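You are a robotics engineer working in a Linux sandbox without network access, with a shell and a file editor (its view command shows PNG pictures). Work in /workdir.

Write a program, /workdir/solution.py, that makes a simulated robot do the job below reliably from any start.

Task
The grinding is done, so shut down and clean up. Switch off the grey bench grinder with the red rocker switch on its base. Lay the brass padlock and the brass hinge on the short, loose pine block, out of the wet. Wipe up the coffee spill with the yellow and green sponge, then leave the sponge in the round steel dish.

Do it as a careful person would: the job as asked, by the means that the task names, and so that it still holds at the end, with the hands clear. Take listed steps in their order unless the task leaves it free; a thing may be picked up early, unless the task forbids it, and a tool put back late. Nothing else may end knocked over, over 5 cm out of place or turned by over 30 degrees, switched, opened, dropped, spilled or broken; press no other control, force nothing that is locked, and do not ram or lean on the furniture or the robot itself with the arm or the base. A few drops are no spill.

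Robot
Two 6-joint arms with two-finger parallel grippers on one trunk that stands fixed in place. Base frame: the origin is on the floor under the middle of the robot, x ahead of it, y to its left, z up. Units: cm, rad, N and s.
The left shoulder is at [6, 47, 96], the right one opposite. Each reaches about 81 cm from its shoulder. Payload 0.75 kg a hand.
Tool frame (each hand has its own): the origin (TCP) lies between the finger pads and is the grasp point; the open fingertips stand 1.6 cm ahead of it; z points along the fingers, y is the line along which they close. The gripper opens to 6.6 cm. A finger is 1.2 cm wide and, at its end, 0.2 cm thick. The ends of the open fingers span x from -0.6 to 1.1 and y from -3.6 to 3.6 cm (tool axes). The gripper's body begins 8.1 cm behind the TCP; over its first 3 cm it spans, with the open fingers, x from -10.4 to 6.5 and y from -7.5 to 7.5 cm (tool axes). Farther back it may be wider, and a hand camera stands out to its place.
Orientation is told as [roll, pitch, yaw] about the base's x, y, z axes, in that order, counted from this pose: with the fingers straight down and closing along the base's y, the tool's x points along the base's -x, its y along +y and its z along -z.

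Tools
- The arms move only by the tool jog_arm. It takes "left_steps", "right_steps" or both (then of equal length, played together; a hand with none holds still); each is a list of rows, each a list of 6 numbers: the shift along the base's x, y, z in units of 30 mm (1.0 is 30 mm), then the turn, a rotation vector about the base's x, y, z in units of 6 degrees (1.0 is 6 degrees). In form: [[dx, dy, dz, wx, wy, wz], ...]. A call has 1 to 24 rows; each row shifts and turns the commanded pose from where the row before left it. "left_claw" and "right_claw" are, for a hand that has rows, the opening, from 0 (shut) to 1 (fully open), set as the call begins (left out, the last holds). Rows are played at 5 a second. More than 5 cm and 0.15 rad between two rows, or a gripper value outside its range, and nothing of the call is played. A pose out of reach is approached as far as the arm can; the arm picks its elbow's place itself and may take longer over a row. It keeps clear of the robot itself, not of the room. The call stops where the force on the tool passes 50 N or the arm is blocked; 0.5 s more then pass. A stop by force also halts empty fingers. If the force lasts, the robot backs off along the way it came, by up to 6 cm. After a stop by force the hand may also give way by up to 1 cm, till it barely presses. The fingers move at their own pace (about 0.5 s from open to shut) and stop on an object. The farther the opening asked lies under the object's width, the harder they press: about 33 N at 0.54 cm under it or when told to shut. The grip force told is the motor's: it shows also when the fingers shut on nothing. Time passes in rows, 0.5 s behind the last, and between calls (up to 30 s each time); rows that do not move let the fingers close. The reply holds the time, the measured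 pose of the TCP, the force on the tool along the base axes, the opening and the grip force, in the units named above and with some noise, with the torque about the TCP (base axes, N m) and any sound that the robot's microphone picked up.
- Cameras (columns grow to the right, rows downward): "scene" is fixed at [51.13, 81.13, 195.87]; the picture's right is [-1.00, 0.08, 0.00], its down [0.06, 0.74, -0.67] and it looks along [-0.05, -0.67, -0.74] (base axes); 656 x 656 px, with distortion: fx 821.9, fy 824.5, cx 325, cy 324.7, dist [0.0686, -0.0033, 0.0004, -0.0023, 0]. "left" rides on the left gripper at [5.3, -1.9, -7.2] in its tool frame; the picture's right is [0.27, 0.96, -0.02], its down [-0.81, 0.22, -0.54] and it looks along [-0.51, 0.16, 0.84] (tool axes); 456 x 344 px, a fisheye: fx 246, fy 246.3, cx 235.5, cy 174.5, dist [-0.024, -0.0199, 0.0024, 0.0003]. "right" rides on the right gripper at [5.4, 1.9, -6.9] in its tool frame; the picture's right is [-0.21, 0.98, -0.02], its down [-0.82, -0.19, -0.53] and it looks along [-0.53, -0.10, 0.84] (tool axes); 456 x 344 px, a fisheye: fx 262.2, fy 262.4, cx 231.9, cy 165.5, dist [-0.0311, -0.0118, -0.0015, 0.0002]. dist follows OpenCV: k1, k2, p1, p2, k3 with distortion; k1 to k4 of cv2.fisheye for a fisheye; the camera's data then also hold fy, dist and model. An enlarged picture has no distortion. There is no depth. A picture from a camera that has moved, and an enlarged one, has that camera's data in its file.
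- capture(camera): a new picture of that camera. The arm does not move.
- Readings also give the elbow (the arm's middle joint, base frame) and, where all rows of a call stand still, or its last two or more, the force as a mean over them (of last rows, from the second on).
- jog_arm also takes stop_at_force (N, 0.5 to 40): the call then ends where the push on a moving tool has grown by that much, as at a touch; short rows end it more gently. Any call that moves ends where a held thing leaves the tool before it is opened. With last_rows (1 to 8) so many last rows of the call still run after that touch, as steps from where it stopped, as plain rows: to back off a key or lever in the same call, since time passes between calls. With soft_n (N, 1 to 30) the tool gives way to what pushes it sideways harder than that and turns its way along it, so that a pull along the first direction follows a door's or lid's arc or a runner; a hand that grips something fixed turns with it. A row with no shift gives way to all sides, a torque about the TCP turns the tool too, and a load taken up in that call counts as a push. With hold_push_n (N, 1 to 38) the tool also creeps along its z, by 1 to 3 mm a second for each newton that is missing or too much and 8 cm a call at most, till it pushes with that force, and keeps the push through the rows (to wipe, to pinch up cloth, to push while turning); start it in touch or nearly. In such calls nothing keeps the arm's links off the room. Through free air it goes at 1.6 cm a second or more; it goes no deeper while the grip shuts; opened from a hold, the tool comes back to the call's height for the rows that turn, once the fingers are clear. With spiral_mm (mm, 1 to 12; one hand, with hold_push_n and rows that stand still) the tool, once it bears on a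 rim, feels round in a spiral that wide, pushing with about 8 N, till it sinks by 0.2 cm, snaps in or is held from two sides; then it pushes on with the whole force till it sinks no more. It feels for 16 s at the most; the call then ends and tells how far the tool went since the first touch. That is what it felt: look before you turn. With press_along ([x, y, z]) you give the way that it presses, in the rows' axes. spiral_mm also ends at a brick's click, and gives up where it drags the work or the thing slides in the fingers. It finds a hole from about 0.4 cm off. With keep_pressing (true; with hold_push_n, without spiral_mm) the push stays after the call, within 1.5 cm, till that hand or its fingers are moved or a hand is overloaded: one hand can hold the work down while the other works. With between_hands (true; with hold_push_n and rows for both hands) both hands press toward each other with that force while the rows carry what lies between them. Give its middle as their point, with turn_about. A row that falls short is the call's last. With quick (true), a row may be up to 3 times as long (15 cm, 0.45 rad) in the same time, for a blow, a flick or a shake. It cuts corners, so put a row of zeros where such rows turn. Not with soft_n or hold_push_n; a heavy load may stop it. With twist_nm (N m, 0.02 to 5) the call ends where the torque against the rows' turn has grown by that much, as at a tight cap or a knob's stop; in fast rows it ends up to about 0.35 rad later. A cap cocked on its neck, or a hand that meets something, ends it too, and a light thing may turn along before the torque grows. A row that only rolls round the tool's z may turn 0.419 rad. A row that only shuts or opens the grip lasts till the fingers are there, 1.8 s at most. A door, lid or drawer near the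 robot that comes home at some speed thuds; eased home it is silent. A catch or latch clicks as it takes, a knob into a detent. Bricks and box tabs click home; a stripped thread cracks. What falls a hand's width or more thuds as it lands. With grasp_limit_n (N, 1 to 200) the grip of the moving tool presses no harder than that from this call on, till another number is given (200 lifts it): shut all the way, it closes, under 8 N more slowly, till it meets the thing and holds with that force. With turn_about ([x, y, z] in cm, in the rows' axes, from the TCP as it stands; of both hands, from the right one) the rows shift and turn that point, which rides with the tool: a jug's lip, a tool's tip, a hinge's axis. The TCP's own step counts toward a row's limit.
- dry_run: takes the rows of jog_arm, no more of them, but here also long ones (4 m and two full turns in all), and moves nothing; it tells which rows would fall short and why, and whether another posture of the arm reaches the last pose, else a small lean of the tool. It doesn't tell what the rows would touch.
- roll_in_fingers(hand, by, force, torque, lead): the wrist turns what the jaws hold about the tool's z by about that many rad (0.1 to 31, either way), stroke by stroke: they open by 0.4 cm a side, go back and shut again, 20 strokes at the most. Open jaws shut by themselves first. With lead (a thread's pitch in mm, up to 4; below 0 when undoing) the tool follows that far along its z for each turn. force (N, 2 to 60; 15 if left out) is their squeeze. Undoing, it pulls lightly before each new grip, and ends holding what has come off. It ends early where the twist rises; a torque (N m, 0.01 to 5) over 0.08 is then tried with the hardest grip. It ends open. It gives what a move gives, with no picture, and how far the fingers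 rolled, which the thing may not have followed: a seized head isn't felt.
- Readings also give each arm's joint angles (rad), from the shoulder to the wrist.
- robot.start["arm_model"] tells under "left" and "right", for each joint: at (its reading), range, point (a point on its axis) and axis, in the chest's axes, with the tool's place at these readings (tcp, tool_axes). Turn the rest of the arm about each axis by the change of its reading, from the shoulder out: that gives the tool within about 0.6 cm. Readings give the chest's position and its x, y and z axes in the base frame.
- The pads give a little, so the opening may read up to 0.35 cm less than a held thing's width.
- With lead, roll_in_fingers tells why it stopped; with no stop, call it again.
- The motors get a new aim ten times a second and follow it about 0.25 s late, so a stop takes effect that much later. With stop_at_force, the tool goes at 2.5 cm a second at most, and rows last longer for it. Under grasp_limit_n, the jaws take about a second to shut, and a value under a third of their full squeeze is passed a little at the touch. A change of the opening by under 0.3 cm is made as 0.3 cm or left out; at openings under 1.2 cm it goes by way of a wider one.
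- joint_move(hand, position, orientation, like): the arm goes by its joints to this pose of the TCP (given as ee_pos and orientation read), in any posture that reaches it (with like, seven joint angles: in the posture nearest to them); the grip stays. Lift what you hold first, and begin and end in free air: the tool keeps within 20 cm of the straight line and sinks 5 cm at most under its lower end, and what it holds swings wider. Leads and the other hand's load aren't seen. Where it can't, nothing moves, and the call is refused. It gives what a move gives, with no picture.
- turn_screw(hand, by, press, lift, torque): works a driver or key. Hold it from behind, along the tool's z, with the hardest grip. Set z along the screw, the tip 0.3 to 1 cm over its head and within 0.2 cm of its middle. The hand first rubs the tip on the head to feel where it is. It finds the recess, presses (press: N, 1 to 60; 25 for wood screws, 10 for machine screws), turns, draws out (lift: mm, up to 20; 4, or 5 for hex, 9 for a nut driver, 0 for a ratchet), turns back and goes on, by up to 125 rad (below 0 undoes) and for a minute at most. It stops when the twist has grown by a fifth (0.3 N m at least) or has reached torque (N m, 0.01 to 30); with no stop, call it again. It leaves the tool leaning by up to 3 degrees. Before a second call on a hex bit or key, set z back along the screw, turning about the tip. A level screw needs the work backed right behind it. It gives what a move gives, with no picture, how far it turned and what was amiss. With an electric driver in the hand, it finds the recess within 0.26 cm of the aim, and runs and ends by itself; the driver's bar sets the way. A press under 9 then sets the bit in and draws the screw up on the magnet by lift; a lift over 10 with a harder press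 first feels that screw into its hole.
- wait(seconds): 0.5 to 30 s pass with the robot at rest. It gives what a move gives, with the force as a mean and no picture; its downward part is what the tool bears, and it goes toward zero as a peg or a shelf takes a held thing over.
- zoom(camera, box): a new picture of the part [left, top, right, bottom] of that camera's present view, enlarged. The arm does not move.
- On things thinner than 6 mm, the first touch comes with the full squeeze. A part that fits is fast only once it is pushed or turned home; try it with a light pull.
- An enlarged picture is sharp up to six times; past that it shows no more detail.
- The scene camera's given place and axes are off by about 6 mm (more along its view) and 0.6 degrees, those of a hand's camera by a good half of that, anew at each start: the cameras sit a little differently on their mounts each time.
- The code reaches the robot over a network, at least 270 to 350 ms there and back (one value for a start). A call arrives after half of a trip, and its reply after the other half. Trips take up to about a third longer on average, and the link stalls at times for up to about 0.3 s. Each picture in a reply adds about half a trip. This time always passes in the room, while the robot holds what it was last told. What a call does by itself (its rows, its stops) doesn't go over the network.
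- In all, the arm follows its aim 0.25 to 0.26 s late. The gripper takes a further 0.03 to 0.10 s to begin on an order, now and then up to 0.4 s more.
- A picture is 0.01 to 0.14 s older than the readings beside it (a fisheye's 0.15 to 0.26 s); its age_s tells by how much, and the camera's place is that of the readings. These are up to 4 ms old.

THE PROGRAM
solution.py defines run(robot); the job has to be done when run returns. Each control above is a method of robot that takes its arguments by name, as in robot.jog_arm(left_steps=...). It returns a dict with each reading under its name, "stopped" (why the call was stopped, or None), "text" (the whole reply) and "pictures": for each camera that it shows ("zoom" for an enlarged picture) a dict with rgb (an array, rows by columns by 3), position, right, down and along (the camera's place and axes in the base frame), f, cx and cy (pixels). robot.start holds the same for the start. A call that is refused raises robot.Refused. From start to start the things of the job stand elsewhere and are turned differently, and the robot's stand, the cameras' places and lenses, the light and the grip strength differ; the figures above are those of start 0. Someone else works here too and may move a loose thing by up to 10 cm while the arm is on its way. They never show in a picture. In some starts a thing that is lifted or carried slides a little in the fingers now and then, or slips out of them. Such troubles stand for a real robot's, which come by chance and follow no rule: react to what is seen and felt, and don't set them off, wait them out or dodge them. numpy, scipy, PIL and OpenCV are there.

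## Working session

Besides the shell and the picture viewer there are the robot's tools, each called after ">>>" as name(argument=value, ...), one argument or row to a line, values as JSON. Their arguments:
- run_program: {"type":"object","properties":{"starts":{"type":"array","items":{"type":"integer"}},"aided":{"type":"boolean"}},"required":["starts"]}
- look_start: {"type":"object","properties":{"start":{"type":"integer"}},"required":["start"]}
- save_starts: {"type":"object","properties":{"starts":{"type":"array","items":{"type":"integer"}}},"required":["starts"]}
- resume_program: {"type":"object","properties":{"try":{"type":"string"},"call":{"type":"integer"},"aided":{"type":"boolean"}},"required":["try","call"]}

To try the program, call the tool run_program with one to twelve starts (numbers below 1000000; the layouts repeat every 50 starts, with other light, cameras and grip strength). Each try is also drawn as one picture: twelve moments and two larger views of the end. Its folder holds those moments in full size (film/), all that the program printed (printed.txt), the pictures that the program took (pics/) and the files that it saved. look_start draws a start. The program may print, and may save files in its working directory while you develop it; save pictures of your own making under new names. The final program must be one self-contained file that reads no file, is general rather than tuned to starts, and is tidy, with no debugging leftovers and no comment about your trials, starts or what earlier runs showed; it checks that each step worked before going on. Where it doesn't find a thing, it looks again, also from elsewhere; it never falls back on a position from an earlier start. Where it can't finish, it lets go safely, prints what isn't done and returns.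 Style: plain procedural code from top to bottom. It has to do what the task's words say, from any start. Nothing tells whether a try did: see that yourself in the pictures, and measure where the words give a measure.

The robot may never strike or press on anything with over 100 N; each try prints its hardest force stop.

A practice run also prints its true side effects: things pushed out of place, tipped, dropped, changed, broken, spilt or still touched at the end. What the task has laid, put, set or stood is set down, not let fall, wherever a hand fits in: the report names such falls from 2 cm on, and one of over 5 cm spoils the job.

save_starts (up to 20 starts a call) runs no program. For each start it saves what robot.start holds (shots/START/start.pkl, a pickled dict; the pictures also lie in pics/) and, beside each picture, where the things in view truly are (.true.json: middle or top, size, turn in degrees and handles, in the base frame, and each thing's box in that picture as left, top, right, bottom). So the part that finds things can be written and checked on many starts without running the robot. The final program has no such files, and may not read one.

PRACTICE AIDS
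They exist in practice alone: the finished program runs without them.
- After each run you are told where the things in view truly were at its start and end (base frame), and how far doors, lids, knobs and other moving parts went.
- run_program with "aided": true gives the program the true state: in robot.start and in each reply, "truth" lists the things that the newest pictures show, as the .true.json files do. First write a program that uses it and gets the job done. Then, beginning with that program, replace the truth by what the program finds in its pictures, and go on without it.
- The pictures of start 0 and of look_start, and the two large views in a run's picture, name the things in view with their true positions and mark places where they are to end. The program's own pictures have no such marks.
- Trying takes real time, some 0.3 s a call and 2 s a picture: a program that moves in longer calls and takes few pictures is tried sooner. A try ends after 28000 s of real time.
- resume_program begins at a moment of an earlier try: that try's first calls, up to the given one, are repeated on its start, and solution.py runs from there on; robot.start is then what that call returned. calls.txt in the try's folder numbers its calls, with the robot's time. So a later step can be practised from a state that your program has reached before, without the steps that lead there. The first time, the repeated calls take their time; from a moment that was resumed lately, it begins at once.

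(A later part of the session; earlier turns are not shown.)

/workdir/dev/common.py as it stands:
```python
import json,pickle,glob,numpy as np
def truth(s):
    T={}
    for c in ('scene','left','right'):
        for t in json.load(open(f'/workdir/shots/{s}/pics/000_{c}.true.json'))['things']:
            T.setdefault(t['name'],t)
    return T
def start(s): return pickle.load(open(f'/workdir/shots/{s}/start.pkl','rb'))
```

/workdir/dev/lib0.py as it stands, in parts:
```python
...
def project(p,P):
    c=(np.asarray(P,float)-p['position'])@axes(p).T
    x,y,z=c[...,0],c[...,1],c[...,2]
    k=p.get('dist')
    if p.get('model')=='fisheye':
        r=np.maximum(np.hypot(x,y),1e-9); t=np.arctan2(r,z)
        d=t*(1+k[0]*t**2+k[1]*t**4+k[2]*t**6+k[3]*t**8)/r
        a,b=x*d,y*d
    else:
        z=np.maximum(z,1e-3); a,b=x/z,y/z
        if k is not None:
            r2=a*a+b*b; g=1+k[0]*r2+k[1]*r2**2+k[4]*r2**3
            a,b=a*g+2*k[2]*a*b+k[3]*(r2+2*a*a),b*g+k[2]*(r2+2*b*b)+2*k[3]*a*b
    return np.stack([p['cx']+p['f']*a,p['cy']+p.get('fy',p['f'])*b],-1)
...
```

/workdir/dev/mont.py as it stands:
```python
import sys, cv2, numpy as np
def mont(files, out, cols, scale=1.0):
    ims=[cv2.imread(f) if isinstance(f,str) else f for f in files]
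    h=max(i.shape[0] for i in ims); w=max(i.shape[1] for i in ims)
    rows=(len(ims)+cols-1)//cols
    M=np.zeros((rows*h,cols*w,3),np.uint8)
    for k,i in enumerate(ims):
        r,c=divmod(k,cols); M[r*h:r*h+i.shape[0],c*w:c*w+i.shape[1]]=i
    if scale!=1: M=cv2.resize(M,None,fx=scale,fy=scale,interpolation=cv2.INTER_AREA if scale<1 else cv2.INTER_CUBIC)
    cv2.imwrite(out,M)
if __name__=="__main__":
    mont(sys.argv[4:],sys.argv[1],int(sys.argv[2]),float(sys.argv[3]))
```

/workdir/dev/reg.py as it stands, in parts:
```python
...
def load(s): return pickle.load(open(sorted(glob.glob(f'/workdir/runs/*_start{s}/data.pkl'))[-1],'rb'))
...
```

View /workdir/dev/m1.png

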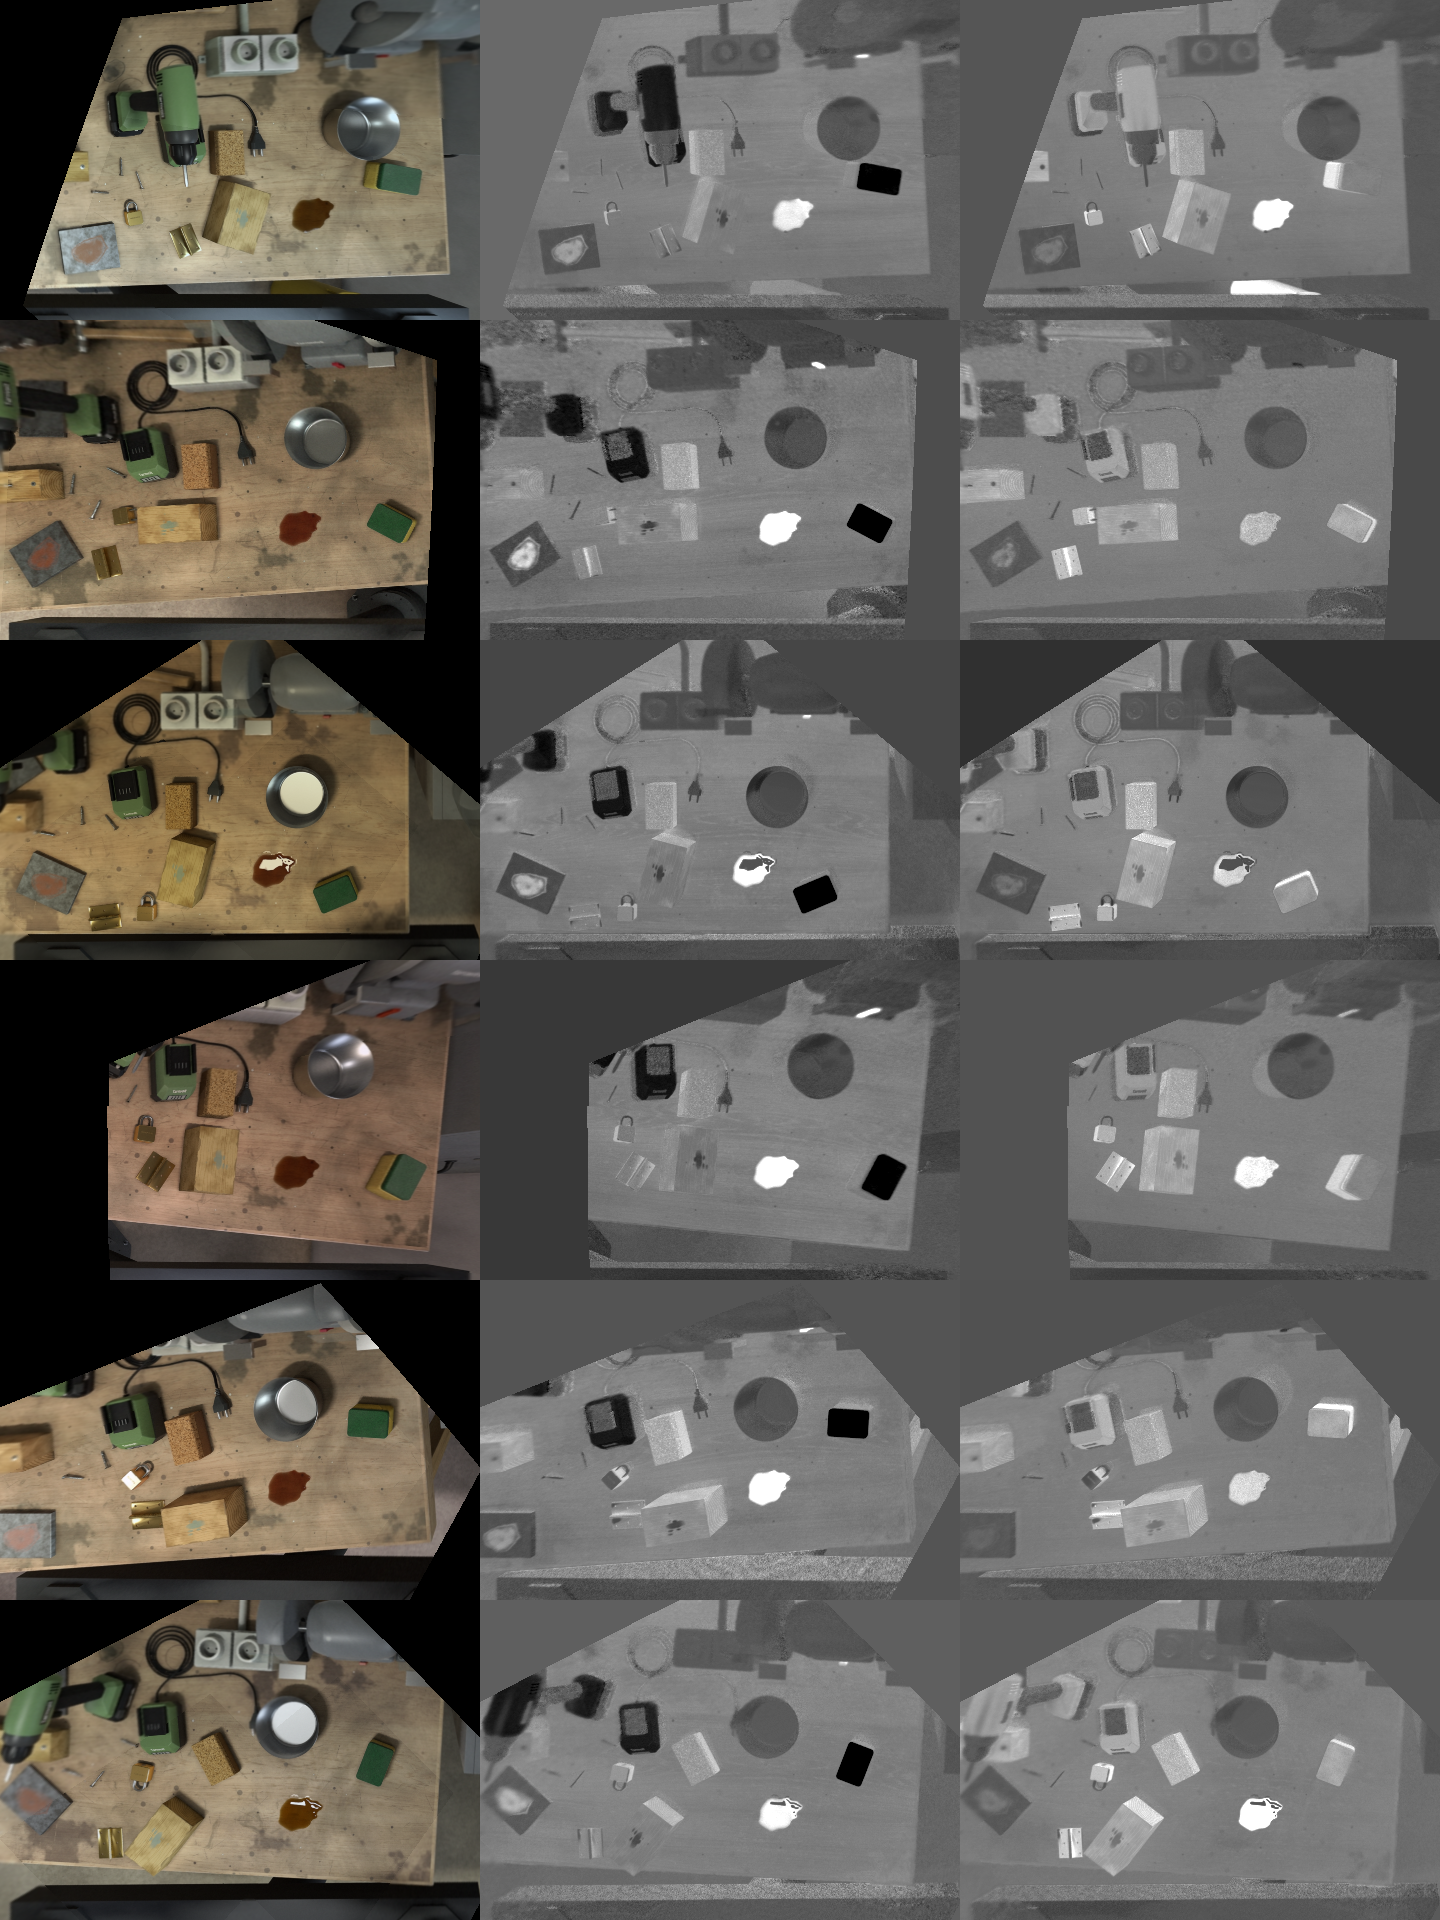

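```bash
cd /workdir/dev && cat > v3.py <<'E'
from reg import *
from mont import mont
ims=[]
for s in (7,10):
    D,T=load(s)
    for d in D:
        if d['tag'][:2]=='h ': ims.append(d['pic']['rgb'][...,::-1])
mont(ims,'m1.png',6,0.7)
E
python3 v3.py
```

```text
(no output)
```

View /workdir/dev/m1.png

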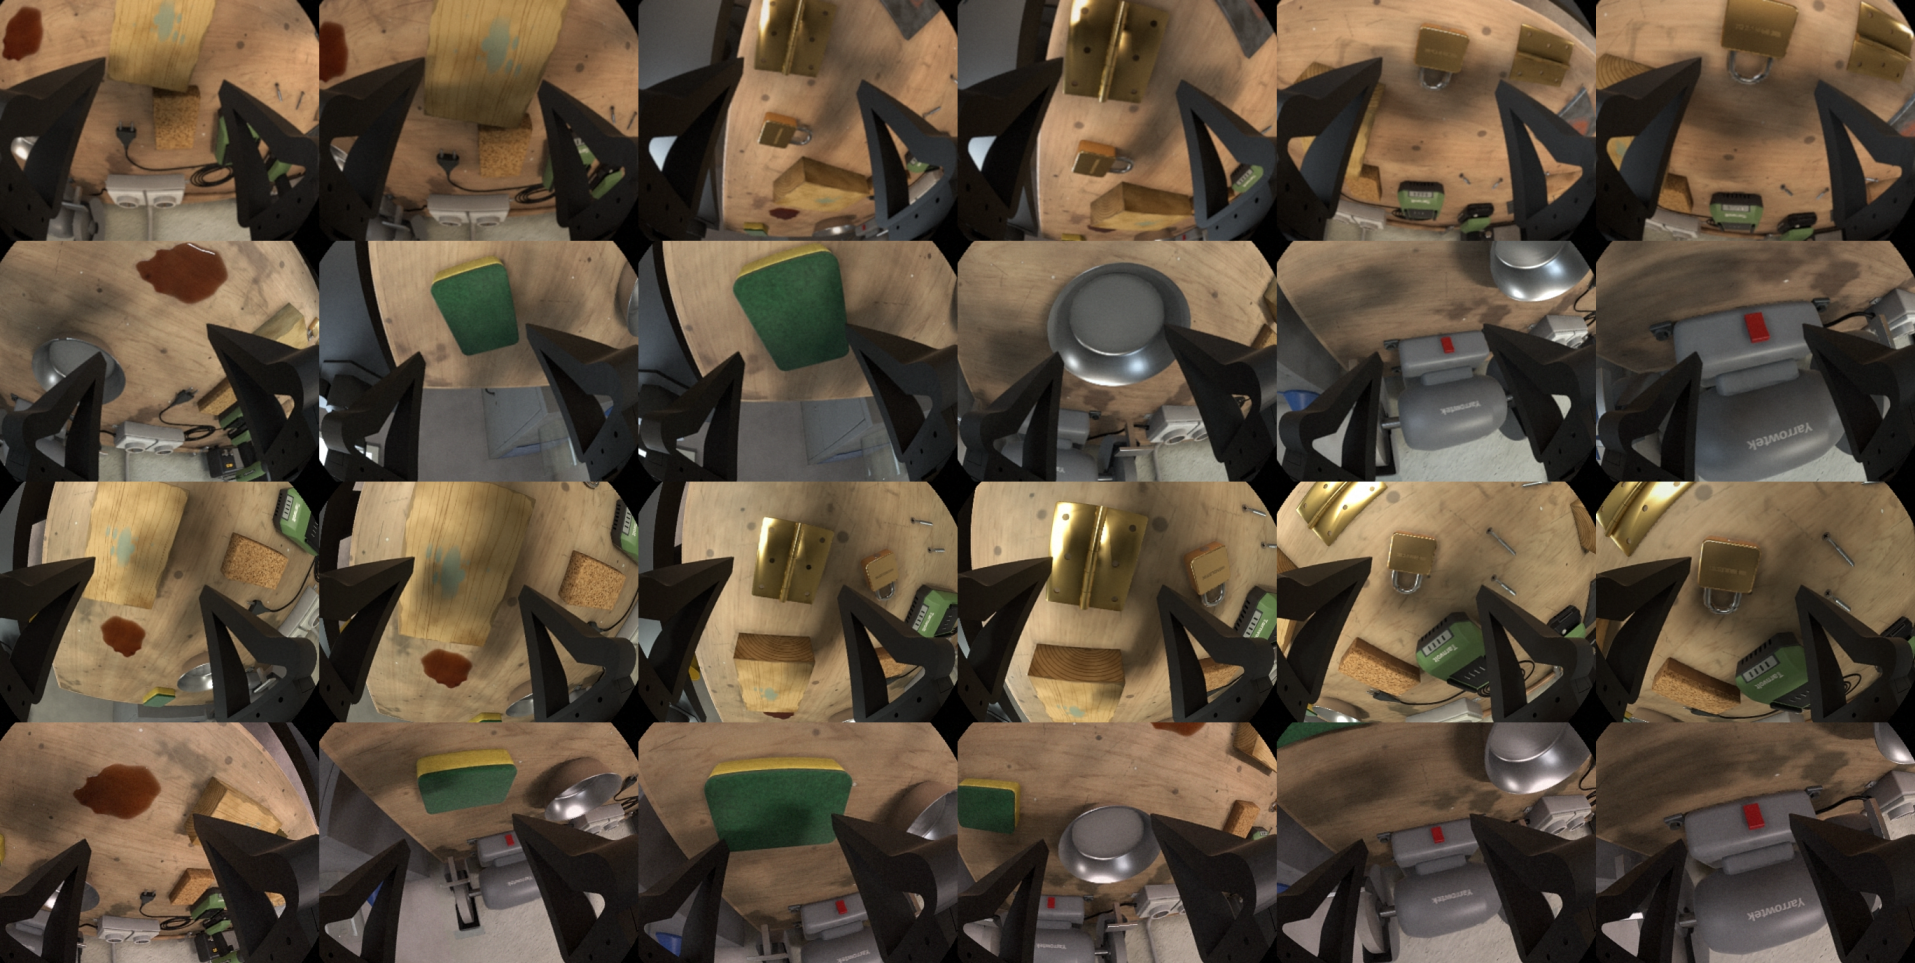

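```bash
cd /workdir && cat > src/1_head.py <<'E'
"""Switch off the grinder, lay the brass parts on the block, wipe the spill, stow the sponge.

The scene camera gives a map of the bench. Each picture of a hand's camera is laid on the wood
grain of that map, which tells where the hand really is; all goals are given in the map's frame.
Lengths are in cm and angles in degrees.
"""
import cv2
import numpy as np
from scipy.optimize import least_squares
from scipy.spatial.transform import Rotation

BENCH = 86.0  # the height that the map gives to the bench top; the hands measure their own to it
MAP_MIDDLE, MAP_HALF = (55.0, 20.0), (42.0, 86.0)
HEIGHT = {'block': 4.4, 'sponge': 3.2, 'dish': 4.4, 'hinge': 0.2, 'padlock': 1.5, 'rocker': 2.8}
DISH_RIM, DISH_FOOT = 7.4, 5.5
SHOULDER = {'left': np.array([6.0, 47.0, 96.0]), 'right': np.array([6.0, -47.0, 96.0])}
DOWN = np.diag([-1.0, 1.0, -1.0])
UP = np.array([0.0, 0.0, 1.0])


# ---------------------------------------------------------------- geometry

def unit(angle):
    return np.array([np.cos(np.radians(angle)), np.sin(np.radians(angle)), 0.0])


def heading(vector):
    return np.degrees(np.arctan2(vector[1], vector[0]))


def wrap(angle, period=360):
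    return (angle + period / 2) % period - period / 2


def ramp(value, low, high):
    return np.clip((value - low) / (high - low), 0, 1)


def apart(a, b):
    return float(np.hypot(a[0] - b[0], a[1] - b[1]))


def at(place, height):
    """The point that high over the bench at this place."""
    return np.array([place[0], place[1], BENCH + height])


def camera_axes(pic):
    return np.array([pic['right'], pic['down'], pic['along']], float)


def project(pic, points):
    """The pixels at which a picture shows these points."""
    seen = (np.asarray(points, float) - pic['position']) @ camera_axes(pic).T
    x, y, z = seen[..., 0], seen[..., 1], seen[..., 2]
    if pic.get('model') == 'fisheye':
        k = pic['dist']
        radius = np.maximum(np.hypot(x, y), 1e-9)
        t = np.arctan2(radius, z)
        scale = t * np.polyval([k[3], k[2], k[1], k[0], 1], np.minimum(t * t, 2)) / radius
    else:
        scale = 1 / np.maximum(z, 1e-3)
    return np.stack([pic['cx'] + pic['f'] * x * scale,
                     pic['cy'] + pic.get('fy', pic['f']) * y * scale], -1)


def top_view(pic, middle, half, height, res):
    """A picture spread on a level plane: its colours, where it reaches, each pixel's place."""
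    spans = [np.arange(-round(h * res), round(h * res) + 1) / res for h in np.broadcast_to(half, 2)]
    x, y = np.meshgrid(middle[0] + spans[0], middle[1] + spans[1])
    places = np.dstack([x, y, np.full_like(x, BENCH + height)])
    pixels = project(pic, places).astype(np.float32)
    rgb = cv2.remap(pic['rgb'], pixels, None, cv2.INTER_LINEAR)
    shown = cv2.remap(pic['usable'], pixels, None, cv2.INTER_NEAREST) > 0
    return rgb, shown, places


def blur(image, sigma):
    return cv2.GaussianBlur(image.astype(np.float32), (0, 0), sigma)


def grow(mask, pixels):
    size = 2 * int(pixels) + 1
    disc = cv2.getStructuringElement(cv2.MORPH_ELLIPSE, (size, size))
    return cv2.dilate(mask.astype(np.uint8), disc) > 0


E
cat > src/2_see.py <<'E'
# ---------------------------------------------------------------- finding things in pictures

def tints(rgb, wood):
    """Lightness, redness and yellowness, each as a logarithm against the bench's own colour."""
    log = np.log(rgb.astype(np.float32) + 6) - np.log(np.float32(wood) + 6)
    return log.mean(-1), log[..., 0] - log[..., 1], log[..., 1] - log[..., 2]


def bare_wood(rgb, wood):
    light, red, yellow = (blur(t, 1.5) for t in tints(rgb, wood))
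    return (light > -1.0) & (abs(red) < 0.09) & (abs(yellow) < 0.11) & (red + yellow > -0.15)


def likeness(name, light, red, yellow):
    """How well each pixel's colour suits the thing, from 0 to 1."""
    if name == 'sponge':
        return ramp(-red, 0.35, 0.65)
    if name == 'dish':
        return ramp(-red - yellow, 0.1, 0.22)
    if name == 'block':
        return np.maximum(ramp(yellow, 0.04, 0.14), ramp(-red, 0.08, 0.14) * ramp(light, -0.3, -0.1)
                          * ramp(yellow, -0.2, -0.1)) * ramp(-red, 0.4, 0.3)
    glare = ramp(light, 0.35, 0.5)
    return np.maximum(ramp(yellow, 0.1, 0.35) * ramp(red, -0.25, -0.15) * ramp(red, 0.45, 0.3), glare)


def features(pic, name, middle, half, res):
    """Edge directions and colour likeness in a top view at the height of the thing's top."""
    rgb, shown, places = top_view(pic, middle, half, HEIGHT[name], res)
    light, red, yellow = tints(rgb, pic['wood'])
    light, red, yellow = blur(light, res / 14), blur(red, res / 9), blur(yellow, res / 9)
    layers = np.dstack([light, 2 * red, 2 * yellow]) * (res / 8)
    gx, gy = cv2.Sobel(layers, -1, 1, 0), cv2.Sobel(layers, -1, 0, 1)
    xx, yy, xy = (gx * gx).sum(-1), (gy * gy).sum(-1), (gx * gy).sum(-1)
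    strength = np.sqrt(xx + yy) + 1e-6
    weight = ~grow(~shown, res / 4) / (strength * (strength + 0.8))
    colour = (likeness(name, light, red, yellow) - 0.4) * shown
    return np.dstack([(xx - yy) * weight, 2 * xy * weight, colour]).astype(np.float32), places


def oblong(length, width, z, corner=0.0):
    angles = np.radians([a + b for a in (0, 90, 180, 270) for b in (0, 45, 90)])
    signs = np.repeat([[1, 1], [-1, 1], [-1, -1], [1, -1]], 3, axis=0)
    outline = signs * (np.array([length, width]) / 2 - corner)
    outline = outline + corner * np.c_[np.cos(angles), np.sin(angles)]
    return np.c_[outline, np.full(12, z)][list(range(12)) + [0]]


def arc(radius, z, first=0, last=360, x=0.0):
    return np.array([radius * unit(a) + [x, 0, z] for a in np.arange(first, last + 1, 10)])


def shape(name):
    """The top and foot outlines of a thing's coloured body and its other edges.

    The origin lies under the place to grip it; the fingers close along y.
    """
    if name == 'block':
        return oblong(15, 9, 4.4), oblong(15, 9, 0), []
    if name == 'sponge':
        return oblong(9, 6, 3.2, 0.8), oblong(9, 6, 2.5, 0.8), []
    if name == 'dish':
        return arc(DISH_RIM, 4.4), arc(DISH_RIM, 4.3), []
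    if name == 'hinge':
        knuckle = [np.array([[-3.1, y, 0.35], [3.1, y, 0.35]]) for y in (-0.35, 0.35)]
        return oblong(6.3, 7.6, 0.2), oblong(6.3, 7.6, 0), knuckle
    shackle = [np.r_[[[1.8, -r, 0.75]], arc(r, 0.75, -90, 90, 3.0), [[1.8, r, 0.75]]]
               for r in (0.85, 1.45)]
    return oblong(3.6, 4, 1.5, 0.2), oblong(3.6, 4, 0, 0.2), shackle


def template(name, place, yaw, size, eye, res):
    """What features() gives for the thing at that place, as seen from the eye."""
    turn = Rotation.from_euler('z', yaw, degrees=True).as_matrix()
    eye = np.asarray(eye) - at(place, 0)

    def flat(points):
        rays = points * [size, size, 1] @ turn.T - eye
        return (eye + rays * (HEIGHT[name] - eye[2]) / rays[:, 2:])[:, :2] * res

    top, foot, others = shape(name)
    hull = cv2.convexHull(flat(np.r_[top, foot]).astype(np.float32))[:, 0]
    lines = [flat(top), np.r_[hull, hull[:1]]] + [flat(line) for line in others]
    half = int(max(abs(line).max() for line in lines) + res + 2)
    image = np.zeros((2 * half + 1, 2 * half + 1, 3), np.float32)
    count = 0
    for line in lines:
        run = np.r_[0, np.cumsum(np.linalg.norm(np.diff(line, axis=0), axis=1))]
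        points = np.c_[tuple(np.interp(np.arange(0, run[-1], 0.5), run, c) for c in line.T)]
        along = np.gradient(points, axis=0)
        angle = 2 * np.arctan2(along[:, 0], -along[:, 1])
        columns, rows = np.rint(points + half).astype(int).T
        np.add.at(image, (rows, columns, 0), np.cos(angle))
        np.add.at(image, (rows, columns, 1), np.sin(angle))
        count += len(points)
    image = blur(image * (1.5 / count), 0.8)
    inside = np.zeros(image.shape[:2], np.uint8)
    cv2.fillConvexPoly(inside, np.rint((hull + half) * 16).astype(np.int32), 1, shift=4)
    around = grow(inside, res) & (inside == 0)
    image[..., 2] = 0.5 * (inside / inside.sum() - around / around.sum())
    return image


def match(pic, name, middle, reach, yaws, sizes, res, count=1):
    """The best fits of a thing's shape within reach of a place, the best one first."""
    models = [(yaw, size, template(name, middle, yaw, size, pic['position'], res))
              for yaw in yaws for size in sizes]
    margin = max(len(model[2]) for model in models) // 2
    fine = 2 if res < 8 else 1
    half = (np.rint(np.asarray(reach) * res) + margin) / res
    image, places = features(pic, name, middle, half, res * fine)
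    if fine > 1:
        image, places = np.ascontiguousarray(blur(image, 1)[::2, ::2]), places[::2, ::2]
    scores = []
    for _, _, model in models:
        cut = margin - len(model) // 2
        part = image[cut:image.shape[0] - cut, cut:image.shape[1] - cut]
        scores.append(cv2.matchTemplate(part, model, cv2.TM_CCORR))
    best, which = np.max(scores, 0), np.argmax(scores, 0)
    fits = []
    for _ in range(count):
        row, column = np.unravel_index(best.argmax(), best.shape)
        yaw, size, _ = models[which[row, column]]
        fits.append({'place': at(places[row + margin, column + margin], 0), 'yaw': yaw,
                     'size': size, 'score': float(best[row, column])})
        cv2.circle(best, (int(column), int(row)), 2 * res, -1, -1)
    return fits


def all_yaws(name, step):
    return np.arange(0, {'dish': 1, 'padlock': 360}.get(name, 180), step)


def refine(pic, name, thing):
    """A closer fit of a thing that is roughly known."""
    res = 16 if name in ('hinge', 'padlock', 'sponge') else 8
    for reach, turn, growth in ((1.2, 4, 0.04), (0.4, 1.3, 0.02)):
        yaws = [0] if name == 'dish' else thing['yaw'] + turn * np.arange(-2, 3)
        sizes = thing['size'] + growth * np.arange(-1, 2)
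        thing = match(pic, name, thing['place'], reach, yaws, sizes, res)[0]
    return thing


def find(pic, name, middle, reach, count=1):
    """The closely fitted candidates for a thing within reach of a place, the best one first."""
    rough = match(pic, name, middle, reach, all_yaws(name, 10), [1.0], 4, count)
    return sorted((refine(pic, name, fit) for fit in rough), key=lambda fit: -fit['score'])


E
cat > dev/ds.py <<'E'
import sys,glob,pickle,time,numpy as np,cv2
sys.path.insert(0,'/workdir/dev')
from mont import mont
np.set_printoptions(precision=2,suppress=True,linewidth=170)
for f in sorted(glob.glob('/workdir/src/[0-9]_*.py')): exec(compile(open(f).read(),f,'exec'))
import lib0
def load(s): return pickle.load(open(sorted(glob.glob(f'/workdir/runs/01[01]_start{s}/data.pkl'))[-1],'rb'))
def old_map(D):
    sc=D[0]['pic']; m={k:sc[k] for k in('position','right','down','along')}; m.update(f=2*sc['f'],cx=2*sc['cx'],cy=2*sc['cy'])
    u,v=np.meshgrid(np.arange(1312),np.arange(1312)); P=np.dstack([(u-m['cx'])/m['f'],(v-m['cy'])/m['f'],np.ones(u.shape)])@camera_axes(m)+m['position']
    rgb=np.zeros((1312,1312,3),np.uint8); ok=np.zeros((1312,1312),np.uint8)
    for d in D[:3]:
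        q=lib0.project(d['pic'],P).astype(np.float32); o=((q>0)&(q<655)).all(-1); rgb[o]=cv2.remap(d['pic']['rgb'],q,None,cv2.INTER_LINEAR)[o]; ok[o]=1
    m['rgb']=rgb; m['usable']=ok
    im,sh,_=top_view(m,(50,20),(22,70),0,2); c=im[sh].astype(float); c=c[(c[:,0]>1.2*c[:,2])&(c[:,0]>80)]; m['wood']=np.median(c,0)
    return m
def true_things(T):
    o={}
    def rect(t):
        c=np.array(t['corners']); a=max(c[0,:2]-c[1,:2],c[1,:2]-c[2,:2],key=np.linalg.norm); return heading(a)
    if 'pine block' in T: t=T['pine block']; o['block']=(np.array(t['centre']),t['yaw']+(0 if t['size'][0]>t['size'][1] else 90),1)
    if 'sponge' in T: t=T['sponge']; o['sponge']=(np.array(t['centre']),rect(t),1)
    if 'steel parts dish' in T: o['dish']=(np.array(T['steel parts dish']['centre']),0,1)
    if 'hinge' in T: t=T['hinge']; o['hinge']=(np.array(t['centre'])-unit(t['yaw'])*(t['size'][0]/2-.35),t['yaw']+90,t['size'][1]/6.3)
    if 'padlock' in T: t=T['padlock']; k=t['size'][0]/4; o['padlock']=(np.array(t['centre'])-unit(t['yaw']+90)*1.32*k,t['yaw']+90,k)
    if 'bench grinder switch' in T: o['rocker']=(np.array(T['bench grinder switch']['centre']),0,1)
    return o
def draw(im,pic,name,th,col=(0,255,255),k=1,base=0):
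    top,foot,others=shape(name); R=Rotation.from_euler('z',th['yaw'],degrees=True).as_matrix()
    for l in [top]+others:
        l=np.concatenate([np.linspace(a,b,4) for a,b in zip(l,l[1:])])
        cv2.polylines(im,[np.rint(((project(pic,l*[th['size'],th['size'],1]@R.T+th['place'])+.5)*k-.5)*16).astype(np.int32)],False,col,1,cv2.LINE_AA,4)
OLD=(1,2,6,7,9,10,14,15,24,26,28,39)
E
cat > dev/t1.py <<'E'
from ds import *
for s in OLD:
    D,T=load(s); m=old_map(D); TT=true_things(T); out=[]; t0=time.time()
    for n in('block','sponge','dish','hinge','padlock'):
        F=find(m,n,MAP_MIDDLE,MAP_HALF,4); good=[f for f in F if apart(f['place'],TT[n][0])<3.5]; bad=[f for f in F if apart(f['place'],TT[n][0])>=3.5]
        g=good[0] if good else None
        print(s,'%-8s'%n,('%.2f d%s dy %.0f sz %.2f/%.2f'%(g['score'],(g['place']-TT[n][0])[:2],wrap(g['yaw']-TT[n][1],360 if n=='padlock' else 180),g['size'],TT[n][2])) if g else 'MISSED','| other',('%.2f %s'%(bad[0]['score'],bad[0]['place'][:2].round())) if bad else '')
    print('time %.1f'%(time.time()-t0))
E
cd dev && python3 t1.py
```

```text
1 block    1.06 d[-0.42  0.27] dy 1 sz 0.98/1.00 | other 0.78 [70. 19.]
1 sponge   1.20 d[-0.59  0.95] dy 0 sz 1.04/1.00 | other 0.82 [ 51. -32.]
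1 dish     1.37 d[-0.6   1.02] dy 0 sz 1.00/1.00 | other 0.56 [78.  7.]
1 hinge    MISSED | other 0.91 [ 51. -35.]
1 padlock  1.03 d[-0.53  0.11] dy 1 sz 0.94/0.95 | other 0.64 [ 53. -31.]
time 8.0
2 block    1.17 d[0.92 1.03] dy -1 sz 1.00/1.00 | other 0.73 [54. 51.]
2 sponge   1.64 d[0.71 0.92] dy 0 sz 1.06/1.00 | other 0.63 [78. 19.]
2 dish     1.33 d[0.62 0.82] dy 0 sz 1.02/1.00 | other 0.73 [60. 17.]
2 hinge    1.15 d[1.03 1.08] dy -90 sz 1.00/1.21 | other 0.75 [64. 25.]
2 padlock  0.99 d[0.97 1.11] dy -0 sz 0.98/1.02 | other 0.71 [36. 33.]
time 7.8
6 block    1.28 d[-1.48  0.67] dy 1 sz 1.00/1.00 | other 1.03 [82. -5.]
6 sponge   1.31 d[-1.3   0.75] dy -0 sz 1.06/1.00 | other 0.72 [61. 12.]
6 dish     1.40 d[-1.05  0.83] dy 0 sz 1.02/1.00 | other 0.54 [62. 10.]
6 hinge    1.01 d[-1.55  0.86] dy -90 sz 1.04/1.25 | other 0.81 [53. -0.]
6 padlock  1.12 d[-1.42  0.85] dy -0 sz 0.96/1.00 | other 0.73 [ 21. -54.]
time 7.8
7 block    1.16 d[ 0.52 -0.47] dy 1 sz 0.98/1.00 | other 0.76 [77. 10.]
7 sponge   1.63 d[ 0.96 -0.19] dy -0 sz 1.04/1.00 | other 0.78 [77. 15.]
7 dish     1.44 d[ 0.67 -0.07] dy 0 sz 1.00/1.00 | other 0.79 [ 60. -17.]
7 hinge    0.96 d[ 0.53 -0.74] dy -90 sz 1.00/1.21 | other 0.84 [59. 28.]
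7 padlock  1.03 d[ 0.55 -0.63] dy 2 sz 0.98/1.02 | other 0.66 [40. -7.]
time 7.5
9 block    1.24 d[-0.27 -1.28] dy 0 sz 1.02/1.00 | other 0.59 [63.  9.]
9 sponge   1.15 d[-0.61 -2.54] dy -1 sz 1.06/1.00 | other 0.77 [69. 18.]
9 dish     1.38 d[-0.1  -1.95] dy 0 sz 1.04/1.00 | other 0.69 [65. 19.]
9 hinge    1.13 d[-0.3  -1.04] dy 89 sz 1.06/1.27 | other 0.84 [70. 16.]
9 padlock  1.17 d[-0.06 -1.08] dy 0 sz 1.04/1.07 | other 0.71 [43. 20.]
time 7.7
10 block    1.12 d[-0.25  0.53] dy -1 sz 1.00/1.00 | other 0.66 [54. 54.]
10 sponge   1.62 d[-0.29  0.1 ] dy -1 sz 1.06/1.00 | other 0.70 [61. 26.]
10 dish     1.39 d[-0.03  0.1 ] dy 0 sz 1.02/1.00 | other 0.73 [ 69. -19.]
10 hinge    0.78 d[-0.1   0.68] dy -90 sz 1.06/1.30 | other 0.78 [61. 29.]
10 padlock  1.21 d[0.1 0.5] dy 0 sz 0.94/1.00 | other 0.55 [39. 23.]
time 8.0
14 block    1.17 d[0.3  0.43] dy 1 sz 1.00/1.00 | other 0.86 [83.  1.]
14 sponge   1.60 d[0.66 0.01] dy 0 sz 1.06/1.00 | other 0.70 [64. 19.]
14 dish     1.28 d[0.65 0.3 ] dy 0 sz 1.02/1.00 | other 0.78 [ 67. -16.]
14 hinge    1.01 d[0.18 0.74] dy -89 sz 0.96/1.17 | other 0.79 [53.  5.]
14 padlock  1.19 d[0.26 0.57] dy 1 sz 1.04/1.07 | other 0.61 [41. 11.]
time 7.6
15 block    0.95 d[-2.  -2.6] dy 0 sz 1.02/1.00 | other 0.93 [84. -2.]
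15 sponge   MISSED | other 1.19 [ 55. -32.]
15 dish     1.43 d[-1.28 -2.82] dy 0 sz 1.04/1.00 | other 0.52 [ 88. -22.]
15 hinge    0.96 d[-1.89 -1.76] dy -90 sz 0.96/1.16 | other 0.63 [40.  9.]
15 padlock  1.02 d[-1.69 -1.99] dy -1 sz 1.06/1.05 | other 0.55 [43. 11.]
time 7.4
24 block    1.06 d[-0.27  1.  ] dy 1 sz 1.00/1.00 | other 0.58 [69. 50.]
24 sponge   1.67 d[-0.14  1.1 ] dy -0 sz 1.04/1.00 | other 0.74 [80. 10.]
24 dish     1.38 d[-0.33  1.12] dy 0 sz 1.00/1.00 | other 0.62 [32. 37.]
24 hinge    1.08 d[-0.37  1.02] dy -89 sz 0.94/1.16 | other 0.80 [61. 23.]
24 padlock  1.16 d[-0.45  0.97] dy 0 sz 0.94/0.97 | other 0.63 [ 44. -14.]
time 7.7
26 block    MISSED | other 0.67 [28. 20.]
26 sponge   1.53 d[-0.74 -0.61] dy -1 sz 1.04/1.00 | other 0.71 [71. 90.]
26 dish     1.31 d[-0.6  -0.83] dy 0 sz 1.02/1.00 | other 0.78 [63. 74.]
26 hinge    0.79 d[-0.33  0.27] dy 89 sz 0.98/1.17 | other 0.73 [65. 85.]
26 padlock  0.90 d[-0.22 -0.23] dy -3 sz 0.94/0.97 | other 0.53 [66. 84.]
time 8.0
28 block    1.05 d[-0.2 -1.5] dy 0 sz 1.00/1.00 | other 0.83 [81. 53.]
28 sponge   1.31 d[-0.14 -2.62] dy -0 sz 1.06/1.00 | other 0.77 [29. 64.]
28 dish     1.41 d[ 0.23 -1.98] dy 0 sz 1.04/1.00 | other 0.67 [59. 72.]
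28 hinge    0.61 d[ 0.15 -0.19] dy -1 sz 1.02/1.11 | other 0.57 [42. 36.]
28 padlock  1.12 d[ 0.13 -1.22] dy 1 sz 1.00/1.02 | other 0.53 [40. 37.]
time 7.6
39 block    1.39 d[1.02 0.83] dy 1 sz 0.98/1.00 | other 1.04 [82. 52.]
39 sponge   1.59 d[1.1  1.28] dy -0 sz 1.04/1.00 | other 
39 dish     1.45 d[0.88 1.  ] dy 0 sz 1.00/1.00 | other 
39 hinge    MISSED | other 0.94 [54. 55.]
39 padlock  1.32 d[0.95 0.81] dy -1 sz 0.98/1.05 | other 0.61 [25. -6.]
time 7.3
```

```bash
cd /workdir && python3 - <<'E'
import re
p='src/2_see.py'; s=open(p).read()
s=s.replace("[[-3.1, y, 0.35], [3.1, y, 0.35]]","[[-3.8, y, 0.35], [3.8, y, 0.35]]").replace("oblong(6.3, 7.6, 0.2), oblong(6.3, 7.6, 0)","oblong(7.6, 6.3, 0.2), oblong(7.6, 6.3, 0)")
open(p,'w').write(s)
E
cd dev && cat > t2.py <<'E'
from ds import *
from common import truth
for n in ('hinge','padlock','pine block','steel parts dish'):
    S=np.array([truth(s)[n]['size'] for s in range(40) if n in truth(s)]); print(n,len(S),S.min(0),S.mean(0),S.max(0), (S[:,0]/S[:,1]).std())
print(truth(0)['sponge']); print(truth(0)['bench grinder switch'])
L=[]
for s in range(40):
    if 'sponge' in truth(s):
        c=np.array(truth(s)['sponge']['corners']); L.append(sorted([np.linalg.norm(c[0]-c[1]),np.linalg.norm(c[1]-c[2])]))
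print(np.min(L,0),np.max(L,0))
ims=[]
for s in OLD:
    D,T=load(s); m=old_map(D); TT=true_things(T); out=[]; t0=time.time()
    for n in('block','sponge','hinge','padlock'):
        g=find(m,n,TT[n][0],4,1)[0]
        k=3; im=cv2.resize(m['rgb'][...,::-1],None,fx=k,fy=k,interpolation=cv2.INTER_CUBIC); draw(im,m,n,g,k=k)
        u=project(m,at(g['place'],HEIGHT[n]/2))*k; r=int({'block':11,'sponge':7}.get(n,6)*m['f']*k/np.linalg.norm(m['position']-g['place']))
        c=cv2.resize(cv2.getRectSubPix(im,(2*r,2*r),tuple(map(float,u))),(230,230),interpolation=cv2.INTER_AREA); cv2.putText(c,'%d %.2f sz %.2f'%(s,g['score'],g['size']),(3,14),0,.5,(255,255,255)); ims.append(c)
mont(ims,'m1.png',8)
E
python3 t2.py
```

```text
hinge 40 [3.2 7.  0.6] [3.45 7.6  0.71] [3.7 8.2 0.8] 0.004227858973807817
padlock 40 [3.7 5.8 1.4] [4.02 6.23 1.5 ] [4.3 6.7 1.6] 0.005886563235226699
pine block 40 [15.   9.   4.4] [15.   9.   4.4] [15.   9.   4.4] 0.0
steel parts dish 40 [15.  14.6  4.4] [15.  14.6  4.4] [15.  14.6  4.4] 0.0
{'name': 'sponge', 'centre': [37.5, -34.4, 87.5], 'corners': [[42.4, -36.7, 87.6], [37.7, -29.0, 88.8], [32.6, -32.1, 86.2], [37.3, -39.8, 86.2]], 'top_z': 89.1, 'box': [327, 229, 381, 279]}
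{'name': 'bench grinder switch', 'centre': [81.6, -23.5, 88.7], 'handles': [[81.6, -23.5, 87.8]], 'moves': 'turns', 'axis': [0.04, -1.0, 0.0], 'pivot': [81.8, -23.5, 88.7], 'now': 7.0, 'shut_open': [-7.0, 7.0], 'box': [111, 294, 116, 309]}
[5.9 8.9] [6.55 9.36]
```

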